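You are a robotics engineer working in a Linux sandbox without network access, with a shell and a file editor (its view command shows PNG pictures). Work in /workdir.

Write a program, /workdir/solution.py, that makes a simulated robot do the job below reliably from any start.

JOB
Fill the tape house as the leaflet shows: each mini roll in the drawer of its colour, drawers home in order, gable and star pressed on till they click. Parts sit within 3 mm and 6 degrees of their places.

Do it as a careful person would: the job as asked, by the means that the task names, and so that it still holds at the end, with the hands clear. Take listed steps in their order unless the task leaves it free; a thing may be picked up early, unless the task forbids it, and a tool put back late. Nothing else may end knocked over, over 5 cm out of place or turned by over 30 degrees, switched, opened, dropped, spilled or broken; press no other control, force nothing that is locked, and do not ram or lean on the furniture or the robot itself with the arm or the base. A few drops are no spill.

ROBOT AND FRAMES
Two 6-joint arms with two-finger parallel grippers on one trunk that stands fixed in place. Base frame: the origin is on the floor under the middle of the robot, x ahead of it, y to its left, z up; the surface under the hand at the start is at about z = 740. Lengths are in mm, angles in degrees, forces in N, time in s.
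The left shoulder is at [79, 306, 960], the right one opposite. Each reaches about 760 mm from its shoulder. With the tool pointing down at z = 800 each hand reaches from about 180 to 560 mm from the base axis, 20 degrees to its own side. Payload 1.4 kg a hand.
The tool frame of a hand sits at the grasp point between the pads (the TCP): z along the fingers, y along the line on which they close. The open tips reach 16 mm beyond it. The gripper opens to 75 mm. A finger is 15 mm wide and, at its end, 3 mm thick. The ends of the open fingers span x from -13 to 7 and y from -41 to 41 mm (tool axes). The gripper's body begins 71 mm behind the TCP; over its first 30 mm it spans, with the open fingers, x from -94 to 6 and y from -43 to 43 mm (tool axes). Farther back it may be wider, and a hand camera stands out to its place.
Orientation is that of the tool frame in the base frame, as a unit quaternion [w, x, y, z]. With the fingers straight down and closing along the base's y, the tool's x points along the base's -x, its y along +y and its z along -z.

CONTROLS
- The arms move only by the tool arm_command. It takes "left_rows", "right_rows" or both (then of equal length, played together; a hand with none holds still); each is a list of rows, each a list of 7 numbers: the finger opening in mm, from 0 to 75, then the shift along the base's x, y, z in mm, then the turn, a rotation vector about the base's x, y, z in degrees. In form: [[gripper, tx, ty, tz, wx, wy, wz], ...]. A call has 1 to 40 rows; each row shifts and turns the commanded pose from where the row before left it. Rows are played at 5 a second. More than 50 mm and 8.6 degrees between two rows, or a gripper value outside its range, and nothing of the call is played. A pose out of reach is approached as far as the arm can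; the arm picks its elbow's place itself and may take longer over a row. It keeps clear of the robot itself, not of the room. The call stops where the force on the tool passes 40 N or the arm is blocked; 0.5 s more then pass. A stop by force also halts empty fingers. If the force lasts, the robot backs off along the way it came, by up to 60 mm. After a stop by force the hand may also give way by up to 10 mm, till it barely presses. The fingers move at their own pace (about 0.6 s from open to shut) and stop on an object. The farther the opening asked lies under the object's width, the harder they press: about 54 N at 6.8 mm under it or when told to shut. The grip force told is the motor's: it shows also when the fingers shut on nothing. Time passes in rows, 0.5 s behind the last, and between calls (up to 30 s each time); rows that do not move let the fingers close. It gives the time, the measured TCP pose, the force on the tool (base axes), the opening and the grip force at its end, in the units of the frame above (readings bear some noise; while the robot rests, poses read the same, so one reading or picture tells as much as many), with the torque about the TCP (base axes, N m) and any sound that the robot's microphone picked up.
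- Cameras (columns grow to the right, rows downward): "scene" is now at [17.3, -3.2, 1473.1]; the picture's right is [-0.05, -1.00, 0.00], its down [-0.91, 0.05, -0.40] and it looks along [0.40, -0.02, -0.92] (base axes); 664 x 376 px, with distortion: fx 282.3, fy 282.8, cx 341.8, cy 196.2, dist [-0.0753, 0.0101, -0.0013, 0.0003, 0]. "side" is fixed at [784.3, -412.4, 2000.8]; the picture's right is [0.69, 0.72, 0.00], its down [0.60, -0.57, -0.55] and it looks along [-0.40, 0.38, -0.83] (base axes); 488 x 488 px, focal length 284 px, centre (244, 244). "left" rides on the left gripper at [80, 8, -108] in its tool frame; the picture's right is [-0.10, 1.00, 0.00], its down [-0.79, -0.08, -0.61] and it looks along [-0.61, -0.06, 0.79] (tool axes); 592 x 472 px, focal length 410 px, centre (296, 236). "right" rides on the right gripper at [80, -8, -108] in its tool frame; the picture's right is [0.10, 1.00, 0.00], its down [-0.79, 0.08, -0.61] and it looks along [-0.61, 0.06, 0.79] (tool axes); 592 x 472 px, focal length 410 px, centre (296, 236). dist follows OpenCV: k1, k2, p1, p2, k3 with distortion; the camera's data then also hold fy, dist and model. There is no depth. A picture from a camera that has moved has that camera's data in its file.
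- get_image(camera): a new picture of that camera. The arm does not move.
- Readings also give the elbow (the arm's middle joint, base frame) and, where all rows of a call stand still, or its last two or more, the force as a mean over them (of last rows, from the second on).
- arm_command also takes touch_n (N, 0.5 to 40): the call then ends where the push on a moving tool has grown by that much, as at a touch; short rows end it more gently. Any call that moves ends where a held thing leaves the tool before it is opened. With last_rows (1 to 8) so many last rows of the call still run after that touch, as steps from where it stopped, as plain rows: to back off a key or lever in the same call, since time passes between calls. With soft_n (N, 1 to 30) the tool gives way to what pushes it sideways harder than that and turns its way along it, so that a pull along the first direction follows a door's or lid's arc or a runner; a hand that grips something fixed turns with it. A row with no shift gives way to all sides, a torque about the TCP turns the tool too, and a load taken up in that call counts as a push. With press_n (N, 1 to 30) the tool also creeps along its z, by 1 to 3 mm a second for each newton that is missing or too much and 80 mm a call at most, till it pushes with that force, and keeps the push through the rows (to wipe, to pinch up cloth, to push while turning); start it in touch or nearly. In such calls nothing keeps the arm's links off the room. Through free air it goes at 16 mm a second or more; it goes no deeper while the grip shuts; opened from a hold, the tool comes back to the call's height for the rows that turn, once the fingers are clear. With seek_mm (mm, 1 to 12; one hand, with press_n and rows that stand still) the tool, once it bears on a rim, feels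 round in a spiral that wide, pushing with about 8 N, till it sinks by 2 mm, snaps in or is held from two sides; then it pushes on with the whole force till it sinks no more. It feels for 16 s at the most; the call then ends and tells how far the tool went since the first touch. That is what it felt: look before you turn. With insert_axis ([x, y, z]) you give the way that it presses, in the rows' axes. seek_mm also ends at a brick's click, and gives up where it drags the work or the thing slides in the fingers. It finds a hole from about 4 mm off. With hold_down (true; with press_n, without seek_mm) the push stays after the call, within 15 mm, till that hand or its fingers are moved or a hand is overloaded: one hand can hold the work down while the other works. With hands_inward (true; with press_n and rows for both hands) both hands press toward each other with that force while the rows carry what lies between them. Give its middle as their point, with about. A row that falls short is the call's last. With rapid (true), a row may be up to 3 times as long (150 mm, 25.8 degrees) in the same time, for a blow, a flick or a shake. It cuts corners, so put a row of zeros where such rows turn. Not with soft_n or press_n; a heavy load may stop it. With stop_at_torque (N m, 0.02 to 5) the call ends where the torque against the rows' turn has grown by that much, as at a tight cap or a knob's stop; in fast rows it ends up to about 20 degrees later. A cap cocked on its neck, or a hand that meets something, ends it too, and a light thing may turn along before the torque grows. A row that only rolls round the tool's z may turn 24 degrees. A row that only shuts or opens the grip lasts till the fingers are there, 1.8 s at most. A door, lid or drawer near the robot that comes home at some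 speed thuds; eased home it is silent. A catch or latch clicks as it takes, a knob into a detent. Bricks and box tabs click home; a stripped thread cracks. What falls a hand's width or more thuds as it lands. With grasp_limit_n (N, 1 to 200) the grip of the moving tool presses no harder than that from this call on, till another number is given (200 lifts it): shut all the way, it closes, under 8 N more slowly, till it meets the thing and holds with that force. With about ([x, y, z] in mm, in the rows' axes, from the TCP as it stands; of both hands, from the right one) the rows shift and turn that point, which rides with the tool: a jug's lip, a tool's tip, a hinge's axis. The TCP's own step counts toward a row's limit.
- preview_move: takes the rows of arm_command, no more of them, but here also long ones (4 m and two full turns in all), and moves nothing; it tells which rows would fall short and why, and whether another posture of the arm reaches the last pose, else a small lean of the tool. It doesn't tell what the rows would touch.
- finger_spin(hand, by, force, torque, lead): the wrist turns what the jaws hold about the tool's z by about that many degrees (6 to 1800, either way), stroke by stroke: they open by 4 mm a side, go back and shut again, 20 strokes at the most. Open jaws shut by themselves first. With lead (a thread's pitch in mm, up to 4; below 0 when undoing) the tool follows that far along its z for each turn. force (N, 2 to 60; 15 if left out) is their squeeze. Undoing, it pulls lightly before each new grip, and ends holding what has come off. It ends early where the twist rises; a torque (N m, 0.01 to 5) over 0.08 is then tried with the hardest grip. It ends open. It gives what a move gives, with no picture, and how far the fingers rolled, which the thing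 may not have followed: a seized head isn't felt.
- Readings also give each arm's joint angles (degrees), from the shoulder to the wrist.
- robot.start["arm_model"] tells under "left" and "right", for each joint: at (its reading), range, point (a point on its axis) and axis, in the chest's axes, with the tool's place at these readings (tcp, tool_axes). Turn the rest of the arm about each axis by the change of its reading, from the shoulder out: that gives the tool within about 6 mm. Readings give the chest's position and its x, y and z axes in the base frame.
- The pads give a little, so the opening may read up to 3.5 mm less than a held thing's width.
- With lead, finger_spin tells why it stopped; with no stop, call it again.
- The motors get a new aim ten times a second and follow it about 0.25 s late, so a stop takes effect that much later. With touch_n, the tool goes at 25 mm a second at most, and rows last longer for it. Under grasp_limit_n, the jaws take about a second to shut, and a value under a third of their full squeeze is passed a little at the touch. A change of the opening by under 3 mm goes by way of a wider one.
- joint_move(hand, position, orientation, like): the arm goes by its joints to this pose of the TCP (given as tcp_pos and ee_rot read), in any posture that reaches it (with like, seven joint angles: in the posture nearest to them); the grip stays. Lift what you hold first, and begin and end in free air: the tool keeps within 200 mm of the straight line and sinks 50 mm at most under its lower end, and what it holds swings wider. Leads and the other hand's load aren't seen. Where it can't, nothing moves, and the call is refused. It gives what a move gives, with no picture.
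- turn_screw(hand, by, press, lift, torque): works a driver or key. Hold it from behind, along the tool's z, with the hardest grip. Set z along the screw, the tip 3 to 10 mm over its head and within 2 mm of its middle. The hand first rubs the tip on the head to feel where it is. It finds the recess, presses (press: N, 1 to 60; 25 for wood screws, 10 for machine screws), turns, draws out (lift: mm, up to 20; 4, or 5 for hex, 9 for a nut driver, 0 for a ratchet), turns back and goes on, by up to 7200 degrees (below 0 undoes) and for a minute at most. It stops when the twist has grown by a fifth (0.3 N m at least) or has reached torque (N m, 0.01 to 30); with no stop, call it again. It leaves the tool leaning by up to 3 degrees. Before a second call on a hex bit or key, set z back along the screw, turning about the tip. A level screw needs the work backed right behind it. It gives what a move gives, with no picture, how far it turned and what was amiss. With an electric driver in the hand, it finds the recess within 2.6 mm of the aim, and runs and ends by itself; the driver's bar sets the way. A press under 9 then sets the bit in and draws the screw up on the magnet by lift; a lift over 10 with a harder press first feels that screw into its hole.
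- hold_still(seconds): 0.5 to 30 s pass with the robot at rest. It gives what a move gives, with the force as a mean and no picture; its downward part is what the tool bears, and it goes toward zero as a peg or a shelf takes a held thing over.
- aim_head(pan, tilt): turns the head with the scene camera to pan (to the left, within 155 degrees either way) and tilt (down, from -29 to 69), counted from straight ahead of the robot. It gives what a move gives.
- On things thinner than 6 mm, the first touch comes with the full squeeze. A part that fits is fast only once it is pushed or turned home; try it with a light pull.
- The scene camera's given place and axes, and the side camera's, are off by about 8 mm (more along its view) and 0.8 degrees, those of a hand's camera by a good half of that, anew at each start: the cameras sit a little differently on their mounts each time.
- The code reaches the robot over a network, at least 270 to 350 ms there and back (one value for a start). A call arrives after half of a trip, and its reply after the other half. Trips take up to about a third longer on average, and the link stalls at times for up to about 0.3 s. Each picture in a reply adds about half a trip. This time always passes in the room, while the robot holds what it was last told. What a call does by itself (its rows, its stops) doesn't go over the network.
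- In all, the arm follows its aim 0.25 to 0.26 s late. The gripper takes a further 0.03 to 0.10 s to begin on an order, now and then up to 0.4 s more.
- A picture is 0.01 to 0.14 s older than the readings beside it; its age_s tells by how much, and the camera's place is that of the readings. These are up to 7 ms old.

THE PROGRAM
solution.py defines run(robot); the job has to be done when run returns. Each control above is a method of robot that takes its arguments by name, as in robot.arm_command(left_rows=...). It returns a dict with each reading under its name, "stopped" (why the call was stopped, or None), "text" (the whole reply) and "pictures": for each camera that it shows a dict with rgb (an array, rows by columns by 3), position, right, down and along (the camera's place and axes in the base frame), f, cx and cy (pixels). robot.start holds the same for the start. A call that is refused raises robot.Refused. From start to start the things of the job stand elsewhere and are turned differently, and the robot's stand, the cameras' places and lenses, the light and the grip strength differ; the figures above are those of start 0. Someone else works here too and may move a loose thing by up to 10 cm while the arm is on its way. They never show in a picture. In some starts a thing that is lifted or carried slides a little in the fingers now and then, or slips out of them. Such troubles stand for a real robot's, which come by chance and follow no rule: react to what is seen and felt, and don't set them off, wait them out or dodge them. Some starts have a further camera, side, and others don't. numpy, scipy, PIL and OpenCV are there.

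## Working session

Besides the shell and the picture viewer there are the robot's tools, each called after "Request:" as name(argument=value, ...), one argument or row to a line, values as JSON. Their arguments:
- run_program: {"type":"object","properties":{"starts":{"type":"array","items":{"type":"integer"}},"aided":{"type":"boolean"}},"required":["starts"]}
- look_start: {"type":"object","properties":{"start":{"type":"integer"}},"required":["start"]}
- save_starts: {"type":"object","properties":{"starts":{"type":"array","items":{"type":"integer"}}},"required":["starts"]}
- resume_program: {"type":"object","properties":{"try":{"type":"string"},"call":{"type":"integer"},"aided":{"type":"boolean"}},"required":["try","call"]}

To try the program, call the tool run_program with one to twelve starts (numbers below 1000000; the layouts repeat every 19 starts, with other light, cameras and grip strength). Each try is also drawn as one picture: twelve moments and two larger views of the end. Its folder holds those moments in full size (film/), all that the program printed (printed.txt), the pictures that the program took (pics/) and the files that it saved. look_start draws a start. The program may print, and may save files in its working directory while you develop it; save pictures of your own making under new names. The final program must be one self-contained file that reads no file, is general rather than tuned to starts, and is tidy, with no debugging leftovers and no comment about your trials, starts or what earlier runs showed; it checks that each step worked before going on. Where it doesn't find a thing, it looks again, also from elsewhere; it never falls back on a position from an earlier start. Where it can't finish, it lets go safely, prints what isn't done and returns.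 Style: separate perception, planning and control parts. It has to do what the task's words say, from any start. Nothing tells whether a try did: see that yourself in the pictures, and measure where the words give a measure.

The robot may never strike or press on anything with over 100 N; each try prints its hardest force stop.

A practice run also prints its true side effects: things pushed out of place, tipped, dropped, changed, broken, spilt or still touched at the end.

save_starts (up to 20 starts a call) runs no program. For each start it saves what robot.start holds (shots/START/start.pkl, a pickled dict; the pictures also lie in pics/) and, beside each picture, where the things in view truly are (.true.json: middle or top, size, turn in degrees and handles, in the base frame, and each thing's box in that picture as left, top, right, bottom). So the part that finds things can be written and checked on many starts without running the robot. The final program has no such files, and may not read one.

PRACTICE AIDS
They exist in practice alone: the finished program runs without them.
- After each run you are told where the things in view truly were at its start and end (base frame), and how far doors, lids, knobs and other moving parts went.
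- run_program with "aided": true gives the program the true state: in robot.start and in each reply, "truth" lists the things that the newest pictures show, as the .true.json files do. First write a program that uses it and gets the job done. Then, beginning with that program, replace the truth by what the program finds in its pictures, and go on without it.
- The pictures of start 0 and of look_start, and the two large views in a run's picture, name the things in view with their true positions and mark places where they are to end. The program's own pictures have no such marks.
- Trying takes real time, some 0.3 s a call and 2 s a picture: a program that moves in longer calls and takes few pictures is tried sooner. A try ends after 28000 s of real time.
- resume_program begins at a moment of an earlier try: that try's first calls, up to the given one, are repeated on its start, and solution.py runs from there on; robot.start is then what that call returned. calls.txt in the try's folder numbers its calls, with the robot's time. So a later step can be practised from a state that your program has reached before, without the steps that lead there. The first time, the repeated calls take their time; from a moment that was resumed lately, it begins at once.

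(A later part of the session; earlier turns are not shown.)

```bash
cd /workdir/dev/src; cat 75* 80* 85*; cd ..; cat rec.py e9.py mk.sh ed.py
```

```text
# =============================================================================
# Control: taking, carrying and sliding things, guided by the hand's camera
# =============================================================================

def misfit(a, b, lever=40.0):
    """How far apart two poses are, with their turn counted at a lever's length."""
    step = to_step(inverse(a) @ b)
    return np.linalg.norm(step[:3]) + lever * np.radians(np.linalg.norm(step[3:]))


def watch(arm, *things):
    """Takes a picture, in which the things have to show."""
    arm.look()
    for thing in things:
        if thing.sighting is None:
            thing.missed += 1
            raise Trouble(f"the {thing} does not show where it should")


def settle(arm, goal, things, tolerance, tries=3):
    """Looks and corrects till the tool is at a goal, which is a function of the estimate."""
    planned = goal()
    for left in range(tries, -1, -1):
        watch(arm, *things)
        if misfit(planned, goal()) > 25:
            raise Trouble(f"the {things[0]} has moved")
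        if misfit(arm.pose, goal(), 15.0) < tolerance or not left:
            return
        arm.straight(goal(), speed=30.0)


def reach(arm, thing, grasp):
    """Brings the hand down to a grasp."""
    def tool(height=0.0):
        return shift(z=height) @ thing.pose @ grasp.seat

    arm.travel(tool(grasp.lift), grip=grasp.opening)
    settle(arm, lambda: tool(grasp.lift), [thing], 5.0 if grasp.width else 1.5)
    arm.straight(tool(), speed=45.0)
    if grasp.width:
        settle(arm, tool, [thing], 2.0, tries=1)


def clasp(arm, thing, grasp):
    """Shuts the fingers on a thing, which lines it up between the pads."""
    arm.set_grip(0.0, grasp_limit_n=25.0 if thing.shape in SMALL else 50.0)
    if not -5.0 < arm.opening - grasp.width < 2.5:
        arm.set_grip(grasp.opening)
        raise Trouble(f"the fingers did not close on the {thing} as they should")
    along_pads = to_step(inverse(arm.pose) @ thing.pose @ grasp.seat) * (1, 0, 1, 0, 1, 0)
    closing = np.abs(grasp.seat[:3, 1])
    play = np.r_[3.0 - 2.6 * closing, 0.7 + 3.0 * closing]
    thing.put(arm, from_step(along_pads) @ inverse(grasp.seat), play / 3, play)
    arm.load, arm.grasp = thing, grasp


def release(arm, opening):
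    """Opens the fingers, and returns the pose in which they leave their load."""
    place = arm.load.pose
    arm.set_grip(min(MAX_OPENING, opening))
    arm.load.put_on_table(place, sliding(2.0, 2.0))
    arm.load = None
    return place


def rise(arm, height, speed=60.0):
    arm.straight(shift(z=height) @ arm.pose, speed=speed)


def pick(arm, thing, grasp, height=12.0):
    reach(arm, thing, grasp)
    clasp(arm, thing, grasp)
    rise(arm, height, speed=40.0)
    watch(arm, thing)


def set_down(arm, goal):
    """Carries the load to a pose on the table, and lets it go there."""
    thing, grasp = arm.load, arm.grasp
    arm.travel(shift(z=13.0) @ goal @ inverse(thing.place))
    watch(arm, thing)
    arm.straight(shift(z=-0.5) @ goal @ inverse(thing.place), speed=30.0)
    release(arm, grasp.opening)
    rise(arm, grasp.lift)
    watch(arm, thing)


def carry_out(thing, move):
    pick(move.arm, thing, move.grasp)
    set_down(move.arm, move.goal)


def slide(thing, move):
    """Slides a thing over the table, in a grip or before the shut fingers."""
    arm, grasp = move.arm, move.grasp
    reach(arm, thing, grasp)
    tools = sweep(thing, move.goal) @ grasp.seat
    if grasp.width:
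        clasp(arm, thing, grasp)
        arm.follow(tools, speed=70.0)
        release(arm, grasp.opening)
    else:
        thing.put_on_table(move.goal, sliding(6.0, 5.0))
        arm.follow(tools, speed=50.0)
    rise(arm, grasp.lift)
    arm.look(arm.world.sought_as(thing))
    thing.missed += thing.sighting is None


# =============================================================================
# Control: rolls into drawers, drawers into cubbies
# =============================================================================

def drop_in(arm, drawer, goal):
    """Lets the held roll go just inside a drawer's rim. The goal is its pose in the drawer's frame."""
    roll = arm.load

    def tool(height):
        return shift(z=height) @ drawer.pose @ goal @ inverse(roll.place)

    arm.travel(tool(16.0))
    settle(arm, lambda: tool(16.0), [drawer, roll], 3.0)
    arm.straight(tool(0.0), speed=25.0)
    settle(arm, lambda: tool(0.0), [drawer, roll], 1.0)
    release(arm, arm.opening + 12.0)
    roll.put(drawer, ROLL_SEAT, sliding(2.0, 0.0) + floating(0.3, 0.3), sliding(2.0, 0.0))
    rise(arm, 16.0)
    watch(arm, drawer, roll)


def enter(arm, house, cubby, side):
    """Leads the held drawer into its cubby: one corner first, then along the wall and the floor that it meets."""
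    drawer = arm.load

    def tool(stage):
        return house.pose @ entering(cubby, side, *stage) @ inverse(drawer.place)

    def depth():
        return (inverse(house.pose @ cubby) @ drawer.pose)[0, 3] + 48.0

    arm.travel(shift(-12.0) @ tool(ENTRY[0]))
    settle(arm, lambda: shift(-12.0) @ tool(ENTRY[0]), [house, drawer], 4.0)
    arm.straight(tool(ENTRY[0]), speed=25.0)
    settle(arm, lambda: tool(ENTRY[0]), [house, drawer], 1.2)
    for stages in (ENTRY[1:5], ENTRY[5:]):
        arm.straight(*map(tool, stages), speed=14.0)
        house.loosen(sliding(1.0, 0.5))
        watch(arm, house, drawer)
        if depth() < stages[-1][0] - 5.5:
            raise Trouble(f"the {drawer} has caught on the house")
    seat = cubby @ shift(depth() - 48.0)
    release(arm, 60.0)
    drawer.put(house, seat, IN_CUBBY / 2, IN_CUBBY)


IN_CUBBY = np.array([3.0, 0.6, 0.6, 0.5, 1.5, 1.5])


def push_home(arm, house, drawer, cubby):
    """Pushes a drawer's front, to either side of its knob, till it is flush with the house."""
    def tool(out):
        return house.pose @ cubby @ shift(-out) @ PUSHING_SEAT

    out = -(inverse(cubby) @ drawer.place)[0, 3]
    if misfit(arm.pose, tool(out)) > 40:
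        arm.travel(tool(out + 22.0), grip=PUSHING_OPENING)
    else:
        arm.straight(tool(out + 14.0), speed=50.0)
        arm.set_grip(PUSHING_OPENING)
    watch(arm, house, drawer)
    arm.straight(tool(out + 3.0), tool(-3.0), speed=25.0)
    drawer.put(house, cubby, IN_CUBBY, IN_CUBBY)
    house.loosen(sliding(1.5, 0.7))
    arm.straight(shift(z=8.0) @ tool(28.0), speed=60.0)
    watch(arm, house, drawer)
# =============================================================================
# The job: finding the kit
# =============================================================================

LARGE = ((LEAFLET, LEAFLET), (FULL_HOLDER, HOLDER), (FULL_BLOCK, BLOCK), (HOUSE, HOUSE))


def missing_shapes(world):
    """The shapes of which not all things have been found for certain."""
    small = [shape for shape in SMALL
             if sum(thing.seen > 1 for colour, thing in world.coloured(shape).items() if colour) < len(COLOURS)]
    return small + [shape for shape, part in LARGE
                    if not any(thing.seen > (shape is not LEAFLET) for thing in world.of(part))]


def first_looks(world, arm):
    """Calibrates an arm's camera, and looks for the table's rim and the leaflet from well above all things."""
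    world.calibrate(arm, arm.picture())
    arm.set_grip(0.0)
    picture = arm.picture()
    world.calibrate(arm, picture)
    world.observe(arm, picture, missing_shapes(world))
    side = arm.chain.side
    above = upright(*arm.chain.shoulder[:2], 990.0, -12.0 * side) @ shift(290.0)
    for yaw in (30.0, 50.0):
        if side not in world.rims:
            arm.travel(above @ pointing(side * yaw, 5.0), alone=False)
            arm.look(*missing_shapes(world))
    arm.travel(shift(60.0, -70.0 * side) @ above @ pointing(-8.0 * side, 28.0), alone=False)
    arm.look(*missing_shapes(world))


def spots_near(place, radius):
    return np.linalg.norm(TABLE_SPOTS[:, :2] - place[:2, 3], axis=1) < radius


def look_around(world, weights, wanted):
    """Takes the picture that shows most of the weighted table spots."""
    weights = weights * (world.inside_rims(TABLE_SPOTS) > 15)
    arm, tool, shown = best_view(world, weights, highest_only=not world.of(LEAFLET))
    world.unseen *= 1 - 0.4 * shown
    other = world.arms[arm is world.arms[0]]
    with contextlib.suppress(NoWay):
        arm.travel(tool, alone=gap(other.pose, tool) < 330)
        arm.look(*wanted)


def survey(world):
    """Looks over the table until the whole kit is known, and names its parts."""
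    for arm in world.arms:
        first_looks(world, arm)
    for _ in range(30):
        if not missing_shapes(world):
            break
        unsure = sum(spots_near(thing.pose, 40) for thing in world.things if thing.seen < 2)
        look_around(world, world.unseen * (1 + 4 * unsure), missing_shapes(world))
    else:
        raise Trouble("not all parts of the kit can be found")
    kit = {(shape, colour): thing for shape in SMALL for colour, thing in world.coloured(shape).items() if colour}
    for shape in (HOUSE, HOLDER, BLOCK, LEAFLET):
        kit[shape] = max(world.of(shape), key=lambda thing: thing.seen)
    kit.update({part.shape: part for stand in (HOLDER, BLOCK) for part in world.borne_by(kit[stand])})
    for key, thing in kit.items():
        thing.name = thing.colour or NOUNS[key]
    for thing in list(world.things):
        if not thing.name and not thing.bearer:
            world.remove(thing)
    return kit


def find(world, thing):
    """Looks for a thing that has gone missing, from where it was last seen outward."""
    world.unseen[:] = 1.0
    for count in range(14):
        if not thing.missed:
            return
        near = sum(spots_near(thing.pose, radius) for radius in (45, 110, 110 + 25 * count ** 1.5))
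        look_around(world, world.unseen * near ** 2, [world.sought_as(thing)])
    if thing.missed:
        raise Trouble(f"the {thing} cannot be found")
# =============================================================================
# The job
# =============================================================================

def required(plan, what):
    if plan is None:
        raise Trouble(f"there is no way to {what}")
    return plan


class Job:
    """The steps of the job. Each starts from the things as they are known, so each can be tried again."""

    def __init__(self, world):
        self.world = world
        self.kit = survey(world)
        self.house = self.kit[HOUSE]

    def work_zone(self):
        return WORK_ZONE, self.house.pose if astray(self.house.pose) < 30 else WORK_PLACE

    def clear(self, thing, shunned=()):
        carry_out(thing, required(plan_clearing(self.world, thing, [self.work_zone(), *shunned]), f"move the {thing}"))

    def slide(self, thing, move):
        """Slides a thing, or else first lifts what is in its way."""
        for blocker in move.blockers:
            self.clear(blocker, [(thing.shape, place) for place in sweep(thing, move.goal)])
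        if not move.blockers:
            slide(thing, move)

    def bring_house(self):
        for _ in range(12):
            if astray(self.house.pose) < 22:
                return
            self.slide(self.house, required(plan_house_slide(self.world, self.house), "bring the house within reach"))
        raise Trouble("the house does not come within reach")

    def clear_work_zone(self, but=None):
        for thing in self.world.things:
            if thing.shape in SMALL and not thing.bearer and thing is not but:
                if room_among([self.work_zone()], skin_of([thing], np.eye(4))[None])[0] < 0:
                    self.clear(thing)

    def fill(self, colour):
        world, roll, drawer = self.world, self.kit[ROLL, colour], self.kit[DRAWER, colour]
        self.clear_work_zone(but=drawer)
        for _ in range(4):
            move = plan_stowing(world, self.house, drawer, drawer.pose)[0] < 60 and plan_drop(world, roll, drawer, drawer.pose)
            if move:
                break
            carry_out(drawer, required(plan_station(world, self.house, drawer), f"move the {drawer}"))
        goal = inverse(drawer.pose) @ move.goal
        pick(move.arm, roll, move.grasp)
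        drop_in(move.arm, drawer, goal)

    def stow(self, colour):
        drawer = self.kit[DRAWER, colour]
        _, arm, side = plan_stowing(self.world, self.house, drawer, drawer.pose)
        pick(arm, drawer, STOWING_GRASP)
        enter(arm, self.house, CUBBIES[colour], side)
        push_home(arm, self.house, drawer, CUBBIES[colour])


# ---- dev only: recorder ----
import pickle, time, traceback, zlib
np.set_printoptions(precision=1, suppress=True, linewidth=200)
class Rec:
    def __init__(s, robot):
        s.robot = robot; s.start = robot.start; s.Refused = robot.Refused; s.n = 0; s.t = 0
        s.f = open('log.pkl', 'wb'); s.out = open('notes.txt', 'w'); s.put('start', {}, robot.start)
    def put(s, name, kw, r):
        d = {k: v for k, v in r.items() if k not in ('arm_model', 'pictures')}
        d['pictures'] = {c: {k: (zlib.crc32(np.ascontiguousarray(v).tobytes()) if k == 'rgb' else v) for k, v in p.items()} for c, p in r.get('pictures', {}).items()}
        s.last = r; s.t = r.get('t', s.t)
        pickle.dump((name, kw, d), s.f); s.f.flush()
    def note(s, *a):
        print('[%d %.0f]' % (s.n, s.t), *a, file=s.out, flush=True)
    def __getattr__(s, name):
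        def call(**kw):
            r = getattr(s.robot, name)(**kw); s.n += 1; s.put(name, kw, r); return r
        return call
def true_pose(t):
    return upright(t['centre'][0], t['centre'][1], 740, t['yaw'] + 90.) @ shift({'little drawer': 6, 'plywood house': -41.7}.get(t['name'], 0))
def run(robot):
    global REC, note
    REC = robot if hasattr(type(robot), 'note') else Rec(robot); note = REC.note
    try: main(REC)
    except Exception:
        note(traceback.format_exc()); print(traceback.format_exc().splitlines()[-1])
    print('calls', REC.n, 't', REC.t, 'cpu %.0f' % time.process_time())
def dump(world, name):
    pickle.dump(([(NOUNS[t.shape],t.pose,t.seen,t.colour,t.knob_votes) for t in world.things],[a.faults for a in world.arms],world.rims),open(name,'wb'))
def _short(a):
    if isinstance(a,Thing): return str(a)
    if isinstance(a,Arm): return a.name
    if isinstance(a,Move): return 'Move(%s c%.0f w%.0f tilt%.0f -> %s yaw%.0f %s)'%(a.arm.name,a.cost,a.grasp.width,180-lean_of(a.grasp.seat),a.goal[:2,3].round(),yaw_of(a.goal),[str(b) for b in a.blockers])
    if isinstance(a,Grasp): return 'Grasp(w%.0f tilt%.0f)'%(a.width,180-lean_of(a.seat))
    return a if isinstance(a,(str,int,float)) else ''
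def _traced(name,f):
    def g(*a,**k):
        note(name,*[s for s in map(_short,a) if s!=''])
        return f(*a,**k)
    return g
def trace(*names):
    for n in names:
        if '.' in n: c,m=n.split('.');setattr(globals()[c],m,_traced(m,getattr(globals()[c],m)))
        else: globals()[n]=_traced(n,globals()[n])
_watch=watch
def watch(arm,*things):
    try: _watch(arm,*things)
    finally: note('   see',*['%s %s m%d%s'%(t,'%.2f/%.2f'%(t.sighting.support,t.sighting.share) if t.sighting else None,t.missed,' '+str(to_step(inverse(t.seat)@t.place)) if t.bearer else '') for t in things])
_straight=Arm.straight
def straight(s,*goals,**k):
    r=_straight(s,*goals,**k);e=to_step(pose(-goals[-1][:3,3])@s.pose@inverse(goals[-1])@pose(goals[-1][:3,3]))
    note('   str err',e,'w%.1f'%s.opening,*[l for l in r['text'].split('\n') if 'sound' in l.lower() or 'click' in l.lower()]);return r
Arm.straight=straight
_Tinit=Trouble.__init__
def _ti(s,*a): note('!!',*a);_Tinit(s,*a)
Trouble.__init__=_ti
def main(robot):
    trace('carry_out','slide','pick','set_down','drop_in','enter','push_home','clasp','release','Job.fill','Job.stow')
    W=World();L,R=[Arm(robot,h,W) for h in('left','right')]
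    J=Job(W);dump(W,'world.pkl');J.bring_house()
    for c in COLOURS[:2]: J.fill(c);J.stow(c)
cd /workdir; (for f in dev/src/*.py; do cat $f; echo; echo; done; for f in rec.py "$@"; do cat dev/$f; done) > solution.py; python3 -c "import solution" && rm -rf __pycache__
def sub(p,*pairs):
    p='/workdir/dev/src/'+[f for f in __import__('os').listdir('/workdir/dev/src') if f.startswith(p)][0];s=open(p).read()
    for a,b in zip(pairs[::2],pairs[1::2]):
        assert s.count(a)==1,(p,a,s.count(a)); s=s.replace(a,b)
    open(p,'w').write(s)
def cut(p,a,b,new=''):
    p='/workdir/dev/src/'+[f for f in __import__('os').listdir('/workdir/dev/src') if f.startswith(p)][0];s=open(p).read()
    assert s.count(a)==1,(a,s.count(a));i=s.index(a);j=s.index(b,i+1) if b else len(s)
    open(p,'w').write(s[:i]+new+s[j:])
```

```bash
cd /workdir/dev; cat replay.py sh1.py inn.py lib.py mock.py; ls ../runs; ls ../runs/011* ../runs/011/* | head -40
```

```text
# replay(run, hook): runs the run's own solution.py (or given source) against its log
import pickle,sys,time,glob,os,zlib
os.environ['OPENBLAS_NUM_THREADS']='1'
import numpy as np,cv2
class End(BaseException): pass
def entries(run):
    f=open(run+'/log.pkl','rb');E=[]
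    while True:
        try: E.append(pickle.load(f))
        except Exception: return E
def pic_files(run): return sorted(glob.glob(run+'/pics/*.png'))
class Replay:
    class Refused(Exception): pass
    def __init__(s,run,stop=None,quiet=False,strict=True):
        s.run=run;s.E=entries(run);s.start=s.E[0][2];s.n=0;s.t=0;s.stop=stop or len(s.E)-1;s.quiet=quiet;s.strict=strict;s.last=s.start
        s.files={};F=pic_files(run);k=len(F)-sum(len(e[2]['pictures']) for e in s.E[1:])
        for i,e in enumerate(s.E):
            for c in (e[2]['pictures'] if i else ()): s.files[i,c]=F[k];k+=1
    def note(s,*a):
        if not s.quiet: print('[%d %.0f]'%(s.n,s.t),*a)
    def reply(s,n):
        r=dict(s.E[n][2]);r['pictures']={c:dict(p,rgb=cv2.imread(s.files[n,c])[...,::-1]) for c,p in r['pictures'].items()};return r
    def __getattr__(s,name):
        if name.startswith('_'): raise AttributeError(name)
        def call(**kw):
            if s.n>=s.stop: raise End()
            s.n+=1
            if s.E[s.n][0]!=name: print('DIVERGED at',s.n,name,s.E[s.n][0]);raise End()
            r=s.reply(s.n);s.t=r.get('t',s.t);s.last=r;return r
        return call
def replay(run,stop=None,src=None,setup=None,quiet=False):
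    G={'__name__':'sol'};src=src or run+'/solution.py';exec(compile(open(src).read(),src,'exec'),G)
    init=G['World'].__init__
    def wi(self,*a,**k): init(self,*a,**k);G['W']=self
    G['World'].__init__=wi
    R=Replay(run,stop,quiet);G['R']=R
    if setup: setup(G)
    cwd=os.getcwd();os.makedirs('/tmp/rp',exist_ok=True);R.files={k:os.path.abspath(v) for k,v in R.files.items()};os.chdir('/tmp/rp')
    try: G['run'](R)
    except End: pass
    os.chdir(cwd);return G
# show pictures at calls with model overlay: sh1.py run n1 n2 ... [-n] (-n: use current solution.py)
from replay import *
import lib
run=sys.argv[1];ns=[int(a) for a in sys.argv[2:] if a.isdigit()];ims=[];sc=float(os.environ.get('SC',1.3));crop=eval(os.environ.get('CROP','None'))
def setup(G):
    ob=G['World'].observe
    def observe(s,arm,pic,wanted=()):
        v=ob(s,arm,pic,wanted)
        if G['R'].n in ns:
            ims.append(lib.draw(pic,[(t.shape,v.guess(t)) for t in s.things],sc,crop,screens=v.hands()))
            print(G['R'].n,[(G['NOUNS'][t.shape],t.colour,round(t.sighting.support,2) if t.sighting else None,t.missed) for t in s.things if v.coverage(t)>3])
        return v
    G['World'].observe=observe
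G=replay(run,max(ns)+1,src='/workdir/solution.py' if '-n' in sys.argv else None,setup=setup,quiet=True)
lib.tile(ims,min(len(ims),int(os.environ.get('COLS',2))))
from replay import *
np.set_printoptions(precision=1,suppress=True,linewidth=220,floatmode='fixed',sign=' ')
def setup(G):
    W=G['World'];ac=W.accept;ob=W.observe;S={}
    def accept(s,view,thing,sg):
        d=np.sqrt(np.diag(view.doubt(thing)))
        if d[0]<50 and not thing.bearer: S.setdefault('l',[]).append('%s %s inn %s sd %s sup%.2f X%.0f'%(thing.colour or '',G['NOUNS'][thing.shape],G['to_step'](G['inverse'](view.guess(thing))@sg.pose)[[0,1,2,5]],d[[0,1,2,5]],sg.support,s.estimate.surprise(*view.measurement(thing,sg))))
        ac(s,view,thing,sg)
    def observe(s,arm,pic,wanted=()):
        S['l']=[];v=ob(s,arm,pic,wanted)
        if S['l'] or 1: print(G['R'].n,arm.name[0],arm.joints.round().astype(int),len(S['l']),'|'.join(S['l'][:int(os.environ.get('K',1))]),[t.colour or G['NOUNS'][t.shape] for t in s.things if t.missed] or '')
        return v
    W.accept=accept;W.observe=observe
G=replay(sys.argv[1],src='/workdir/solution.py' if '-n' in sys.argv else None,setup=setup,quiet=True)
for a in G['W'].arms: print(a.faults[:6],a.faults[6:12].round(2).tolist(),a.faults[12:18],a.faults[18:24])
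import pickle,sys,time,glob,os
os.environ['OPENBLAS_NUM_THREADS']='1'
for f in sorted(glob.glob('/workdir/dev/src/*.py')): exec(compile(open(f).read(),f,'exec'))
np.set_printoptions(precision=1,suppress=True,linewidth=200)
def quat(q): return Rotation.from_quat(list(q[1:])+[q[0]]).as_matrix()
KIND={'little drawer':DRAWER,'mini roll':ROLL,'plywood house':HOUSE,'gable':GABLE,'star':STAR}
NAME={DRAWER:'drawer',ROLL:'roll',HOUSE:'house',GABLE:'gable',STAR:'star',HOLDER:'holder',BLOCK:'block',FULL_HOLDER:'fholder',FULL_BLOCK:'fblock',LEAFLET:'leaflet'}
def tpose(t):
    T=upright(t['centre'][0],t['centre'][1],740,t['yaw']+90.)
    return T@shift({'little drawer':6,'plywood house':-41.7}.get(t['name'],0))
def load(run):
    out=[];cams=pickle.load(open(run+'/cam.pkl','rb')) if os.path.exists(run+'/cam.pkl') else None
    for k,d,a in pickle.load(open(run+'/log.pkl','rb')):
        if k!='look': continue
        h=a['cam'];p=Picture(d['pictures'][h]);st=a['state'];p.hand=h;p.q=np.delete(st[h+'_joint angles'],2);p.w=max(0,st[h+'_gripper_width']);p.truth=d.get('truth');p.st=st
        p.tool=pose(st[h+'_tcp_pos'],quat(st[h+'_ee_rot']));p.cam=cams[len(out)] if cams else None
        out.append(p)
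    return out
def draw(pic,items,sc=2,crop=None,screens=()):
    im=cv2.resize(pic.rgb[...,::-1],None,fx=sc,fy=sc,interpolation=cv2.INTER_CUBIC)
    for sh,T in items:
        P=carry(T,sh.points);P=P[pic.sees(P,[*screens,*items])]
        for u in pic.pixels(P): cv2.circle(im,tuple(np.rint((u+.5)*sc-.5).astype(int)),1 if sc>2 else 0,(255,0,255),-1)
    if crop: im=im[int(crop[2]*sc):int(crop[3]*sc),int(crop[0]*sc):int(crop[1]*sc)]
    return im[::-1,::-1].copy()
def tile(ims,cols,name='/workdir/v/a.png'):
    H=max(i.shape[0] for i in ims);W=max(i.shape[1] for i in ims)
    ims=[cv2.copyMakeBorder(i,0,H-i.shape[0],0,W-i.shape[1],0) for i in ims]
    while len(ims)%cols: ims.append(ims[0]*0)
    cv2.imwrite(name,np.vstack([np.hstack(ims[j:j+cols]) for j in range(0,len(ims),cols)]))
# planning-level mock: python3 mock.py exp.py layouts... [-v] [-j seed]
import sys,glob,pickle,os,time,traceback,types
os.environ['OPENBLAS_NUM_THREADS']='1'
import numpy as np
def source(L):
    for p in('010','009','008'):
        f='/workdir/runs/%s_start%d/world.pkl'%(p,L)
        if os.path.exists(f): return f
SRC=''.join(open(f).read()+'\n\n' for f in sorted(glob.glob('/workdir/dev/src/*.py')))+open('/workdir/dev/rec.py').read()
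def build(L,exp,verbose=False,seed=0):
    G={'__name__':'m'};src=SRC+open('/workdir/dev/'+exp).read();open('/tmp/mock_src%d.py'%os.getpid(),'w').write(src)
    exec(compile(src,'/tmp/mock_src%d.py'%os.getpid(),'exec'),G);g=types.SimpleNamespace(**G)
    T,F,rims=pickle.load(open(source(L),'rb'));LOG=G['LOG']=[]
    def note(*a):
        if str(a[0]).startswith('   '): return
        LOG.append(' '.join(map(str,a)))
        if verbose: print('%.0f'%time.process_time(),LOG[-1])
    G['note']=note;G['print']=note;G['dump']=lambda*a:0
    A=g.Arm;rng=np.random.default_rng(seed)
    def init(s,robot,name,world):
        g.ArmModel.__init__(s,name,np.array([0,0,960.]),world.estimate);s.world=world;s.load=s.grasp=None;s.grip=0;s.pending=0;s.robot=robot;s.force=np.zeros(3)
        if not seed: world.estimate.mean[s.slot]=F[len(world.arms)]
        s.read(s.chain.solve(g.upright(*s.chain.shoulder[:2],1010.,0)@g.shift(200.)@g.FINGERS_DOWN),0);s.aim=s.joints;world.arms.append(s)
    def follow(s,tools,speed=200,grip=None,**o):
        q=s.solve(tools)
        if g.slack(q).min()<0: raise g.Trouble('MOCK limit %s'%q[g.slack(q).argmin()])
        s.read(q[-1],s.opening if grip is None else grip);s.aim=s.joints;return {'text':'click','stopped':None}
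    def set_grip(s,grip,**o): s.opening=grip or s.pending;s.pending=0
    def look(s,*w):
        for t in s.world.things: t.sighting=types.SimpleNamespace(support=1,share=1);t.missed=0
    A.__init__,A.follow,A.set_grip,A.look=init,follow,set_grip,look
    A.play=lambda s,*a,**k:{'text':'click','stopped':None}
    cl=G['clasp']
    def clasp(arm,thing,grasp,*a): arm.pending=grasp.width;cl(arm,thing,grasp,*a)
    G['clasp']=clasp
    SH={'drawer':g.DRAWER,'roll':g.ROLL,'house':g.HOUSE,'gable':g.GABLE,'star':g.STAR,'holder':g.HOLDER,'block':g.BLOCK,'leaflet':g.LEAFLET}
    def survey(W):
        W.rims=rims;kit={};TT=list(T)
        if L==17: TT.append(('drawer',g.upright(801,296,740,61)@g.shift(6),2,'purple',0))
        common=g.shift(*rng.normal(size=2)*5*bool(seed))
        for n,P,seen,c,_ in TT:
            t=W.create(SH[n]);t.seen=seen;t.put_on_table(common@P@g.upright(*rng.normal(size=2)*2*bool(seed),0,rng.normal()*2*bool(seed)),g.sliding(1,1));t.name=n
            if t.shape in g.SMALL: t.name=None;t.tints=[] if isinstance(c,str) or c is None else [c];t.name=c if isinstance(c,str) else t.colour;kit[t.shape,t.name]=t
            else: kit[t.shape]=t
        for sh in g.SMALL:   # old dumps: repair colours
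            ts=[t for t in W.of(sh) if kit.get((sh,t.name)) is not t or t.name is None];cs=[c for c in g.COLOURS if (sh,c) not in kit]
            for t,c in zip(ts,cs): t.name=c;kit[sh,c]=t
        for st,p,seat in g.STANDS.values(): kit[p].put(kit[st],seat,g.floating(.1,.1))
        if g.LEAFLET not in kit: note('no leaflet')
        return kit
    G['survey']=survey
    return G
def one(a):
    L,exp,v,seed=a;t=time.process_time();G=build(L,exp,v,seed);err=''
    try: G['main'](types.SimpleNamespace(Refused=KeyError))
    except G['Trouble'] as e: err='TROUBLE '+str(e)
    except Exception: err=traceback.format_exc()[-700:]
    log=G['LOG'];cnt=lambda w:sum(l.startswith(w) for l in log)
    return 'L%d/%d cpu%.0f carry%d slide%d stow%d !!%d %s %s'%(L,seed,time.process_time()-t,cnt('carry_out'),cnt('slide'),cnt('enter'),cnt('!!'),err,[l for l in log if l.startswith(('Not done','!!'))][-1:] if not err else '')
if __name__=='__main__':
    a=sys.argv[2:];v='-v' in a;seed=int(a[a.index('-j')+1]) if '-j' in a else 0
    Ls=[int(x) for x in (a[:a.index('-j')] if '-j' in a else a) if x.isdigit()] or range(19)
    if v: [print(one((L,sys.argv[1],v,seed))) for L in Ls]
    else:
        from multiprocessing import Pool
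        for r in Pool(2).imap(one,[(L,sys.argv[1],v,seed) for L in Ls]): print(r,flush=True)
002_start2
003_start2
004_start0
004_start1
004_start3
004_start4
004_start6
004_start7
005_start10
005_start2
005_start3
006_start10
006_start13
007_start1
007_start6
008_start13
008_start2
008_start6
009_start0
009_start1
009_start2
009_start3
009_start4
009_start5
009_start6
009_start7
009_start8
009_start9
010_start10
010_start11
010_start12
010_start14
010_start15
010_start16
010_start17
010_start18
011_start0
011_start12
011_start16
011_start18
012_start12
012_start14
012_start16
012_start18
../runs/011_start0:
calls.txt
film
film.png
log.pkl
notes.txt
pics
printed.txt
solution.py
world.pkl

../runs/011_start12:
calls.txt
film
film.png
log.pkl
notes.txt
pics
printed.txt
solution.py
world.pkl

../runs/011_start16:
calls.txt
film
film.png
log.pkl
notes.txt
pics
printed.txt
solution.py

../runs/011_start18:
calls.txt
film
film.png
log.pkl
notes.txt
pics
printed.txtls: cannot access '../runs/011/*': No such file or directory
```

```bash
cd /workdir/dev; python3 inn.py ../runs/011_start0 | cut -c1-200; cat ../runs/011_start0/notes.txt | cut -c1-200
```

```text
3 l [-18   7  96  77  91 -18] 0  
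5 l [  21    5  100   47   90    1] 0  
8 r [-49   4  89  86  90 -48] 0  
10 r [  21    6  100   49   90    1] 0  
12 r [-18  35  79  69  90  27] 5 pink drawer inn [ 2.0 -2.8  4.2 -0.4] sd [ 4.9  3.0  3.6  0.7] sup0.84 X3 
14 l [ 31  35  79  68  90 -25] 3 yellow drawer inn [-1.4  1.8  0.1 -0.0] sd [ 1.9  2.9  2.8  0.6] sup0.80 X2 
16 r [-14  49  59  44  90   1] 2 pink roll inn [-1.4 -0.2 -0.1  0.0] sd [ 1.1  0.6  0.9  0.7] sup0.77 X4 
18 l [  5  10  91  81  91 -23] 6  gable's rest inn [ 0.7 -0.4  0.3 -0.1] sd [ 1.4  1.1  1.1  0.3] sup0.72 X4 
20 l [-14  32  69  67  82 -28] 7  gable's rest inn [ 0.7  0.1  1.0 -0.0] sd [ 1.1  1.4  1.5  0.2] sup0.74 X4 
22 r [-3 35 78 70 90 27] 5  leaflet inn [ 1.4  0.6  2.4  0.0] sd [ 1.0  0.9  1.2  0.2] sup0.85 X7 
24 r [ 20   8  94  81  89  52] 6 white drawer inn [ 2.5 -0.6 -0.6  0.1] sd [ 1.0  1.1  0.8  0.5] sup0.77 X7 
26 r [ -8  19 103  48 117  63] 4 purple roll inn [ 2.1 -3.1  1.9 -0.1] sd [ 1.2  1.1  0.9  0.6] sup0.88 X14 
28 l [  1  48  61  42  90   2] 2  gable's rest inn [ 0.1 -0.0 -0.0  0.0] sd [ 0.4  0.3  0.4  0.1] sup0.82 X2 
30 r [ 41  12  89  83  89   0] 7  house inn [ 0.6 -0.8 -0.1 -0.0] sd [ 1.0  0.9  0.8  0.1] sup0.56 X13 
32 r [ 23  67  23  79  63 -61] 0  ['red', 'yellow', "gable's rest", 'gable']
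34 r [-1 32 71 67 90  0] 8  house inn [-1.5 -0.6  0.7  0.0] sd [ 0.7  0.7  0.7  0.1] sup0.51 X6 ['red', 'yellow', "gable's rest", 'gable']
37 l [ 14  56  67  59  90  51] 3  gable's rest inn [ 3.8 -1.2  0.3  0.2] sd [ 4.1  4.1  1.0  4.0] sup0.74 X2 ['gable']
39 l [ 14  59  67  55  90  51] 1 yellow drawer inn [-0.1  0.4 -0.4  0.0] sd [ 0.4  0.4  0.4  0.2] sup0.71 X2 ['gable']
41 l [ 14  59  68  55  90  51] 1 yellow drawer inn [ 0.2  0.6 -0.3  0.1] sd [ 0.3  0.3  0.3  0.2] sup0.70 X5 ['gable']
44 l [ 14  58  67  56  90  51] 1 red roll inn [-0.1  0.0 -0.2 -0.0] sd [ 0.4  0.4  0.4  0.6] sup0.71 X0 ['gable']
46 l [  7  59  66  57  90   8] 0  ['gable']
50 l [  6  56  65  60  90   8] 2 yellow drawer inn [-1.3  0.3  0.2 -0.2] sd [ 7.1  7.5  0.6  2.1] sup0.76 X0 ['gable']
53 r [ 32  57  65  61  90 -39] 3 white drawer inn [ 1.1 -0.6  0.4 -0.1] sd [ 0.9  0.8  0.8  0.3] sup0.68 X3 ['gable']
55 r [ 32  59  68  56  90 -39] 3 white drawer inn [-1.3 -1.1  0.8  0.1] sd [ 0.4  0.4  0.4  0.2] sup0.61 X25 ['gable']
57 r [ 32  59  68  56  90 -39] 3 white drawer inn [-0.5 -0.4  0.0  0.1] sd [ 0.3  0.3  0.3  0.2] sup0.67 X5 ['gable']
60 r [ 32  58  67  58  90 -39] 2 green roll inn [-0.3 -0.2  0.0  0.0] sd [ 0.3  0.4  0.3  0.5] sup0.66 X1 ['gable']
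62 r [-17  18 140  25  89  74] 1 blue drawer inn [-1.9  0.3  0.0  0.2] sd [ 1.5  0.8  1.1  0.2] sup0.70 X4 ['gable']
66 r [-18  14 137  33  88  72] 2 white drawer inn [ 0.5  0.5  0.1  0.2] sd [ 3.1  5.1  0.5  2.1] sup0.78 X0 ['gable']
68 r [  18   26  101   41   92   10] 7  house inn [-2.0 -0.0  1.1  0.0] sd [ 0.6  0.6  0.5  0.1] sup0.62 X16 ['gable']
70 r [  18   28  105   35   93   11] 6  house inn [ 0.3 -0.1  0.8  0.0] sd [ 0.4  0.4  0.4  0.1] sup0.60 X5 ['gable']
72 r [  18   28  104   36   92   10] 6  house inn [-0.3  0.3  0.4 -0.0] sd [ 0.3  0.3  0.3  0.1] sup0.61 X4 ['gable']
77 r [ 38  60  42  72  78 -50] 6  house inn [ 0.3  1.3  1.2 -0.5] sd [ 2.6  2.5  0.6  2.0] sup0.66 X5 ['gable']
79 r [ 43  43  93  48  90 -56] 3  house inn [-0.1  0.3  0.1  0.1] sd [ 0.6  0.7  0.6  0.1] sup0.52 X6 ['gable']
81 r [ 43  45  95  43  89 -56] 3  house inn [ 0.8  0.7  0.5  0.1] sd [ 0.4  0.4  0.4  0.1] sup0.53 X12 ['gable']
83 r [ 43  45  94  44  90 -56] 3  house inn [-0.8  0.1 -0.1  0.0] sd [ 0.3  0.3  0.3  0.1] sup0.51 X9 ['gable']
86 r [ 43  44  93  46  90 -56] 2  house inn [ 0.0 -0.2  0.3  0.1] sd [ 0.3  0.3  0.3  0.1] sup0.54 X3 ['gable']
88 r [ 28  32 114  36  89 -71] 0  ['gable']
92 r [ 28  31 114  39  89 -71] 1 green roll inn [-0.6  0.5  0.0 -0.0] sd [ 2.4  2.4  0.5  0.2] sup0.59 X0 ['gable']
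94 r [ 49  53  74  56  90 -50] 1 yellow roll inn [ 0.6 -1.5 -0.4  0.0] sd [ 0.6  0.6  0.6  0.2] sup0.63 X8 ['gable', 'house']
96 r [ 49  55  75  53  90 -50] 2  house inn [-0.2  1.1 -0.2 -0.0] sd [ 0.4  0.4  0.5  0.1] sup0.65 X7 ['gable']
98 r [ 49  55  75  53  90 -49] 2  house inn [-0.5  0.1 -0.1  0.0] sd [ 0.3  0.3  0.4  0.1] sup0.64 X4 ['gable']
101 r [ 49  54  74  55  90 -49] 1  house inn [-0.1  0.0  0.6  0.0] sd [ 0.3  0.3  0.4  0.1] sup0.58 X5 ['gable']
103 r [ 35  22 132  28  89 -64] 1 green roll inn [ 0.6  0.4  0.2  0.0] sd [ 0.7  0.8  0.6  0.2] sup0.58 X1 ['gable']
107 r [ 35  21 131  31  89 -63] 2 green roll inn [-0.4 -0.4 -0.2 -0.0] sd [ 0.4  0.5  0.5  0.2] sup0.59 X2 ['gable']
109 r [-20  80  22  83  90  88] 0  ['gable', 'red']
uns/011_start0/solution.py", line 1870, in settle
    watch(arm, *things)
    ~~~~~^^^^^^^^^^^^^^
  File "../runs/011_start0/solution.py", line 2218, in watch
    try: _watch(arm,*things)
         ~~~~~~^^^^^^^^^^^^^
  File "../runs/011_start0/solution.py", line 1863, in watch
    raise Trouble(f"the {thing} does not show where it should")
sol.Trouble: the red drawer does not show where it should

calls 109 t 196.9 cpu 27
[-0.4 -0.0 -1.4 -0.4 -0.3 -1.5] [0.0, 0.04, 0.15, 0.42, 1.03, 0.0] [ 5.3  1.9  1.6  0.1 -0.4  0.0] [-1.6  0.7  4.3 -0.1  0.1 -0.1]
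[ 0.4 -0.8 -0.0 -2.7  0.1 -0.6] [0.0, 0.08, 0.01, 0.8, 2.15, -0.0] [ 3.6  2.7  3.7 -0.2 -0.1 -0.0] [-0.1 -3.0  2.3  0.2 -0.5  0.1]
[34 69] carry_out yellow drawer Move(left c21 w48 tilt0 -> [500. 250.] yaw0 [])
[34 69] pick left yellow drawer Grasp(w48 tilt0)
[37 77]    see yellow drawer 0.77/1.00 m0
[38 79]    str err [-4.1  2.  -1.8  0.5  0.9 -0.1] w68.4
[39 79]    see yellow drawer 0.71/1.00 m0
[40 81]    str err [-4.   1.7 -1.6  0.2  0.9  0.2] w68.5
[41 81]    see yellow drawer 0.70/1.00 m0
[41 81] clasp left yellow drawer Grasp(w48 tilt0)
[43 85]    str err [-0.3  0.3 -1.3  0.1 -0.1 -0.3] w47.7
[44 85]    see yellow drawer 0.73/0.96 m0 [ 0.3 -0.   0.1  0.   0.   0. ]
[44 85] set_down left
[46 88]    see yellow drawer 0.74/0.96 m0 [ 0.3 -0.   0.1 -0.   0.  -0. ]
[47 90]    str err [-2.6 -0.   0.4 -0.   0.6  0.1] w47.7
[47 90] release left 68.0
[49 94]    str err [ 1.6 -0.5  1.6 -0.3 -0.4  0.3] w67.7
[50 94]    see yellow drawer 0.76/1.00 m0
[50 94] carry_out white drawer Move(right c65 w48 tilt0 -> [ 300. -325.] yaw90 [])
[50 94] pick right white drawer Grasp(w48 tilt0)
[53 101]    see white drawer 0.68/1.00 m0
[54 104]    str err [-1.5 -1.1 -1.6 -0.2  0.5 -0.2] w68.3
[55 104]    see white drawer 0.61/0.95 m0
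[56 106]    str err [-1.5 -1.7 -2.5 -0.5  0.4  0. ] w68.3
[57 106]    see white drawer 0.67/0.93 m0
[57 106] clasp right white drawer Grasp(w48 tilt0)
[59 110]    str err [-1.   0.2 -2.4 -0.1  0.5 -0.1] w47.4
[60 110]    see white drawer 0.64/0.90 m0 [-0.5 -0.  -0.2 -0.   0.1  0. ]
[60 110] set_down right
[62 118]    see white drawer 0.69/0.92 m0 [-1.   0.  -5.6 -0.   1.8 -0.2]
[63 120]    str err [-0.9  0.5  1.7  0.2  0.4  0.2] w47.6
[63 120] release right 68.0
[65 124]    str err [ 0.8 -0.2 -1.2  0.1  0.3  0. ] w68.5
[66 124]    see white drawer 0.78/1.00 m0
[66 124] slide house Move(right c1 w56 tilt15 -> [435.  20.] yaw0 [])
[68 130]    see house 0.62/0.68 m0
[69 133]    str err [-0.8 -1.3 -2.  -0.3  0.  -0.1] w74.9
[70 133]    see house 0.60/0.74 m0
[71 135]    str err [0.  0.4 0.6 0.2 0.2 0.3] w74.9
[72 135]    see house 0.61/0.73 m0
[72 135] clasp right house Grasp(w56 tilt15)
[74 145] release right 75.0
[76 148]    str err [-0.7 -2.3 -5.1 -0.8  0.6 -0.2] w74.7
[77 148] fill red
[77 148] carry_out green roll Move(right c20 w35 tilt0 -> [ 375. -175.] yaw0 [])
[77 148] pick right green roll Grasp(w35 tilt0)
[79 152]    see green roll 0.58/1.00 m0
[80 154]    str err [-0.9 -1.  -1.8  0.   0.4  0. ] w54.7
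[81 154]    see green roll 0.64/1.00 m0
[82 156]    str err [-0.3 -0.6 -0.5 -0.2  0.1  0. ] w54.7
[83 156]    see green roll 0.60/1.00 m0
[83 156] clasp right green roll Grasp(w35 tilt0)
[85 161]    str err [ 0.1  0.4 -0.6 -0.1  0.2 -0. ] w33.4
[86 161]    see green roll 0.55/0.93 m0 [-0.  -0.1  0.3 -0.6 -0.  -0. ]
[86 161] set_down right
[88 163]    see green roll 0.51/0.93 m0 [-0.  -0.2  0.4 -0.7 -0.  -0. ]
[89 166]    str err [-1.2  0.   0.6 -0.1  0.2  0.4] w33.4
[89 166] release right 55.0
[91 168]    str err [ 0.6  0.1  0.4 -0.2  0.1 -0.1] w54.6
[92 168]    see green roll 0.59/1.00 m0
[92 168] carry_out yellow roll Move(right c33 w35 tilt0 -> [ 300. -175.] yaw0 [])
[92 168] pick right yellow roll Grasp(w35 tilt0)
[94 172]    see yellow roll 0.63/1.00 m0
[95 174]    str err [-1.7 -0.3 -2.3 -0.3  0.4 -0. ] w54.6
[96 174]    see yellow roll 0.63/1.00 m0
[97 176]    str err [ 0.5 -1.  -2.3 -0.1 -0.1 -0.2] w54.6
[98 176]    see yellow roll 0.64/1.00 m0
[98 176] clasp right yellow roll Grasp(w35 tilt0)
[100 181]    str err [-0.2 -1.  -0.3 -0.2  0.  -0.1] w33.9
[101 181]    see yellow roll 0.61/0.94 m0 [-0.   0.4  1.6 -0.2 -0.   0. ]
[101 181] set_down right
[103 184]    see yellow roll 0.61/0.95 m0 [-0.   0.3  1.8 -0.3 -0.   0. ]
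[104 186]    str err [ 1.2  1.1  0.4  0.2 -0.2  0. ] w33.9
[104 186] release right 55.0
[106 189]    str err [-0.1  0.5 -0.   0.2 -0.  -0.3] w55.0
[107 189]    see yellow roll 0.57/1.00 m0
[107 189] carry_out red drawer Move(right c23 w48 tilt0 -> [332.  17.] yaw-2 [])
[107 189] pick right red drawer Grasp(w48 tilt0)
[109 197] !! the red drawer does not show where it should
[109 197]    see red drawer None m2
[109 197] Traceback (most recent call last):
  File "solution.py", line 2195, in run
    try: main(REC)
         ~~~~^^^^^
  File "solution.py", line 2232, in main
    for c in COLOURS[:2]: J.fill(c);J.stow(c)
                          ~~~~~~^^^
  File "solution.py", line 2210, in g
    return f(*a,**k)
  File "solution.py", line 2157, in fill
    carry_out(drawer, required(plan_station(world, self.house, drawer), f"move the {drawer}"))
    ~~~~~~~~~^^^^^^^^^^^^^^^^^^^^^^^^^^^^^^^^^^^^^^^^^^^^^^^^^^^^^^^^^^^^^^^^^^^^^^^^^^^^^^^^^
  File "solution.py", line 2210, in g
    return f(*a,**k)
  File "solution.py", line 1935, in carry_out
    pick(move.arm, thing, move.grasp)
    ~~~~^^^^^^^^^^^^^^^^^^^^^^^^^^^^^
  File "solution.py", line 2210, in g
    return f(*a,**k)
  File "solution.py", line 1917, in pick
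    reach(arm, thing, grasp)
    ~~~~~^^^^^^^^^^^^^^^^^^^
  File "solution.py", line 1884, in reach
    settle(arm, lambda: tool(grasp.lift), [thing], 5.0 if grasp.width else 1.5)
    ~~~~~~^^^^^^^^^^^^^^^^^^^^^^^^^^^^^^^^^^^^^^^^^^^^^^^^^^^^^^^^^^^^^^^^^^^^^
  File "solution.py", line 1870, in settle
    watch(arm, *things)
    ~~~~~^^^^^^^^^^^^^^
  File "solution.py", line 2218, in watch
    try: _watch(arm,*things)
         ~~~~~~^^^^^^^^^^^^^
  File "solution.py", line 1863, in watch
    raise Trouble(f"the {thing} does not show where it should")
<run_path>.Trouble: the red drawer does not show where it should
```

```bash
cd /workdir/dev; cat > h1.py <<'E'
from replay import entries
from lib import *
import sys
for run in sys.argv[1:]:
    E=entries(run);ch={h:Chain(s,np.array([0,0,960.])) for h,s in(('left',1),('right',-1))};last=E[0][2]
    for n,(name,kw,r) in enumerate(E):
        if name=='get_image':
            h=kw['camera'];p=r['pictures'][h];C=pose(p['position'],np.array([p['right'],p['down'],p['along']]).T)
            q=np.delete(last[h+'_joint angles'],2);C0=ch[h].tool(q)@ch[h].mount;d=to_step(inverse(C0)@C)
            if np.linalg.norm(d[:3])>1.5: print(n,h,q,d,ch[h].solve(C@inverse(ch[h].mount))-q,p.get('age_s'))
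        else: last=r
print(E[108][2]['text'] if len(E)>108 else '');print(E[109][2] if len(E)>109 else '')
E
python3 h1.py ../runs/011_start0
```

```text
32 right [ 22.8  67.5  23.3  79.   62.6 -60.7] [  1.2 -11.1   4.5   0.6   0.5   1.5] [ 0.   1.6 -0.3  0.3 -0.   0.2] 0.11
109 right [-20.5  80.1  22.1  83.1  89.6  87.9] [ 0.8 -2.7  2.7 -0.   0.   0. ] [ 0.1  0.3  0.3 -0.6 -0.   0.1] 0.117
t: 196.9
left_tcp_pos: [236.5, 336.7, 1009.0]
left_ee_rot: [-0.007, -0.115, 0.993, 0.006]
left_ft_force: [-0.2, 0.5, 0.0]
left_wrist_torque: [0.02, -0.04, 0.04]
left_gripper_width: 67.7
left_grip_force: 0.0
left_joint angles: [-11.5, -9.4, 0.0, 106.7, 83.5, 90.8, 1.8]
left_elbow: [38.0, 293.9, 1217.2]
right_tcp_pos: [552.4, -435.9, 773.7]
right_ee_rot: [-0.039, 0.81, 0.584, -0.023]
right_ft_force: [7.0, -2.6, -2.3]
right_wrist_torque: [0.01, 0.03, 0.01]
right_gripper_width: 67.8
right_grip_force: 0.1
right_joint angles: [-20.5, 80.1, 0.0, 22.1, 83.1, 89.6, 87.9]
right_elbow: [321.6, -398.7, 1002.8]
right joints allow a turn about the tool's z of: [20.0, 0.0]
chest position: [0.1, 0.1, 960.1]
chest axes: [[1.0, 0.0, 0.0], [0.0, 1.0, 0.0], [0.0, 0.0, 1.0]]
head pan, tilt: [-2.9, 66.3]
{'stopped': None, 'text': 'taken', 'taken': '', 'truth': [{'name': 'plywood house', 'centre': [467.0, 6.0, 787.0], 'size': [229.0, 86.0, 94.0], 'yaw': -92.0, 'tilt': 0, 'foot_top_z': [740.0, 834.0]}, {'name': 'little drawer', 'centre': [561.0, -436.0, 753.0], 'size': [48.0, 60.0, 26.0], 'yaw': 163.0, 'tilt': 0, 'foot_top_z': [740.0, 766.0]}, {'name': 'mini roll', 'centre': [573.0, 64.0, 747.0], 'size': [35.0, 35.0, 15.0], 'yaw': -144.0, 'tilt': 0, 'foot_top_z': [740.0, 755.0]}, {'name': 'little drawer', 'centre': [284.0, -333.0, 753.0], 'size': [48.0, 60.0, 26.0], 'yaw': 0.0, 'tilt': 0, 'foot_top_z': [740.0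, 766.0]}, {'name': 'mini roll', 'centre': [592.0, -512.0, 747.0], 'size': [35.0, 35.0, 15.0], 'yaw': -65.0, 'tilt': 0, 'foot_top_z': [740.0, 755.0]}, {'name': 'little drawer', 'centre': [550.0, -354.0, 753.0], 'size': [48.0, 60.0, 26.0], 'yaw': -2.0, 'tilt': 0, 'foot_top_z': [740.0, 766.0]}, {'name': 'mini roll', 'centre': [360.0, -179.0, 747.0], 'size': [35.0, 35.0, 15.0], 'yaw': -59.0, 'tilt': 0, 'foot_top_z': [740.0, 755.0]}, {'name': 'little drawer', 'centre': [479.0, 244.0, 753.0], 'size': [48.0, 60.0, 26.0], 'yaw': -90.0, 'tilt': 0, 'foot_top_z': [740.0, 766.0]}, {'name': 'mini roll', 'centre': [288.0, -178.0, 747.0], 'size': [35.0, 35.0, 15.0], 'yaw': -135.0, 'tilt': 0, 'foot_top_z': [740.0, 755.0]}, {'name': 'little drawer', 'centre': [377.0, -381.0, 753.0], 'size': [48.0, 60.0, 26.0], 'yaw': 93.0, 'tilt': 0, 'foot_top_z': [740.0, 766.0]}, {'name': 'mini roll', 'centre': [668.0, -73.0, 747.0], 'size': [35.0, 35.0, 15.0], 'yaw': -14.0, 'tilt': 0, 'foot_top_z': [740.0, 755.0]}, {'name': 'little drawer', 'centre': [404.0, 308.0, 753.0], 'size': [48.0, 60.0, 26.0], 'yaw': 84.0, 'tilt': 0, 'foot_top_z': [740.0, 766.0]}, {'name': 'mini roll', 'centre': [553.0, 388.0, 747.0], 'size': [35.0, 35.0, 15.0], 'yaw': -67.0, 'tilt': 0, 'foot_top_z': [740.0, 755.0]}, {'name': 'little drawer', 'centre': [677.0, 403.0, 753.0], 'size': [48.0, 60.0, 26.0], 'yaw': 53.0, 'tilt': 0, 'foot_top_z': [740.0, 766.0]}, {'name': 'mini roll', 'centre': [318.0, -548.0, 747.0], 'size': [35.0, 35.0, 15.0], 'yaw': -20.0, 'tilt': 0, 'foot_top_z': [740.0, 755.0]}, {'name': 'little drawer', 'centre': [461.0, -329.0, 753.0], 'size': [48.0, 60.0, 26.0], 'yaw': -165.0, 'tilt': 0, 'foot_top_z': [740.0, 766.0]}], 'pictures': {'right': {'position': array([ 579.5, -361.5,  878.6]), 'right': array([ 1. , -0.2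, -0.1]), 'down': array([-0.1, -0.8,  0.6]), 'along': array([-0.2, -0.6, -0.8]), 'f': 409.5, 'cx': 296.0, 'cy': 236.0, 'age_s': 0.117, 'rgb': 911498595}}}
```

```bash
cd /workdir/dev; cat > h2.py <<'E'
from replay import *
np.set_printoptions(precision=1,suppress=True,linewidth=200)
G=replay(sys.argv[1],quiet=True);W=G['W'];R=G['R'];tr=R.last['truth']
import lib
for t in W.things:
    if t.bearer: continue
    nm={G['DRAWER']:'little drawer',G['ROLL']:'mini roll',G['HOUSE']:'plywood house'}.get(t.shape)
    c=[lib.tpose(x) for x in tr if x['name']==nm]
    if not c: continue
    T=min(c,key=lambda T:lib.gap(T,t.pose));print(t,t.pose[:2,3],(t.pose-T)[:2,3],'%.1f'%lib.wrap(lib.yaw_of(t.pose)-lib.yaw_of(T)),t.seen,t.missed)
for a in W.arms: print(a.pose[:3,3],a.chain.tool(a.joints)[:3,3])
E
python3 h2.py ../runs/011_start0; python3 sh1.py ../runs/011_start0 109 32
```

```text
uns/011_start0/solution.py", line 1870, in settle
    watch(arm, *things)
    ~~~~~^^^^^^^^^^^^^^
  File "../runs/011_start0/solution.py", line 2218, in watch
    try: _watch(arm,*things)
         ~~~~~~^^^^^^^^^^^^^
  File "../runs/011_start0/solution.py", line 1863, in watch
    raise Trouble(f"the {thing} does not show where it should")
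sol.Trouble: the red drawer does not show where it should

calls 109 t 196.9 cpu 23
red roll [585.8  68.9] [12.8  4.9] 53.8 12 0
yellow drawer [496.5 249. ] [11.5  5. ] -0.0 12 0
orange drawer [409.3 313.5] [11.3  4.9] 0.8 4 0
blue roll [681.5 -67.4] [13.5  5.6] -74.8 9 0
white drawer [ 299.  -324.1] [15.   2.9] 0.5 11 0
purple roll [ 333.8 -544.9] [15.8  3.1] -70.0 3 0
blue drawer [ 386.7 -377.5] [15.7  3.8] 0.3 6 0
pink drawer [ 477.2 -330.8] [14.7  4. ] -0.0 8 0
green drawer [ 565.2 -343.3] [15.   4.7] 0.2 8 0
pink roll [ 684.2 -443.1] [92.2 68.9] -25.0 4 0
green roll [ 373.4 -174.5] [13.4  4.5] -30.6 16 0
yellow roll [ 301.1 -173.9] [13.1  4.1] 45.0 19 0
orange roll [563.3 394.1] [10.3  6.1] -23.0 3 0
purple drawer [682.4 413.1] [10.2  6.5] 0.6 3 0
white roll [ 607.8 -506.8] [15.8  5.2] -25.0 3 0
house [437.2  13.4] [11.9  5.9] 0.3 14 0
red drawer [ 575.  -436.9] [15.8  4.8] -0.3 2 2
[ 245.4  340.3 1013.8] [ 236.5  336.7 1009. ]
[ 566.9 -433.1  776.8] [ 552.4 -435.9  773.7]
32 [('roll', 'red', None, np.int64(1)), ('drawer', 'yellow', None, np.int64(1)), ('drawer', 'orange', None, np.int64(0)), ("gable's rest", None, None, np.int64(1)), ('gable', None, None, np.int64(1)), ('leaflet', None, None, 0), ('roll', 'yellow', None, 0), ('roll', 'orange', None, 0), ('drawer', 'purple', None, np.int64(0))]
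109 [('drawer', 'green', None, 0), ('roll', 'white', None, 0), ('drawer', 'red', None, np.int64(1))]
uns/011_start0/solution.py", line 1870, in settle
    watch(arm, *things)
    ~~~~~^^^^^^^^^^^^^^
  File "../runs/011_start0/solution.py", line 2218, in watch
    try: _watch(arm,*things)
         ~~~~~~^^^^^^^^^^^^^
  File "../runs/011_start0/solution.py", line 1863, in watch
    raise Trouble(f"the {thing} does not show where it should")
sol.Trouble: the red drawer does not show where it should

calls 109 t 196.9 cpu 20
```

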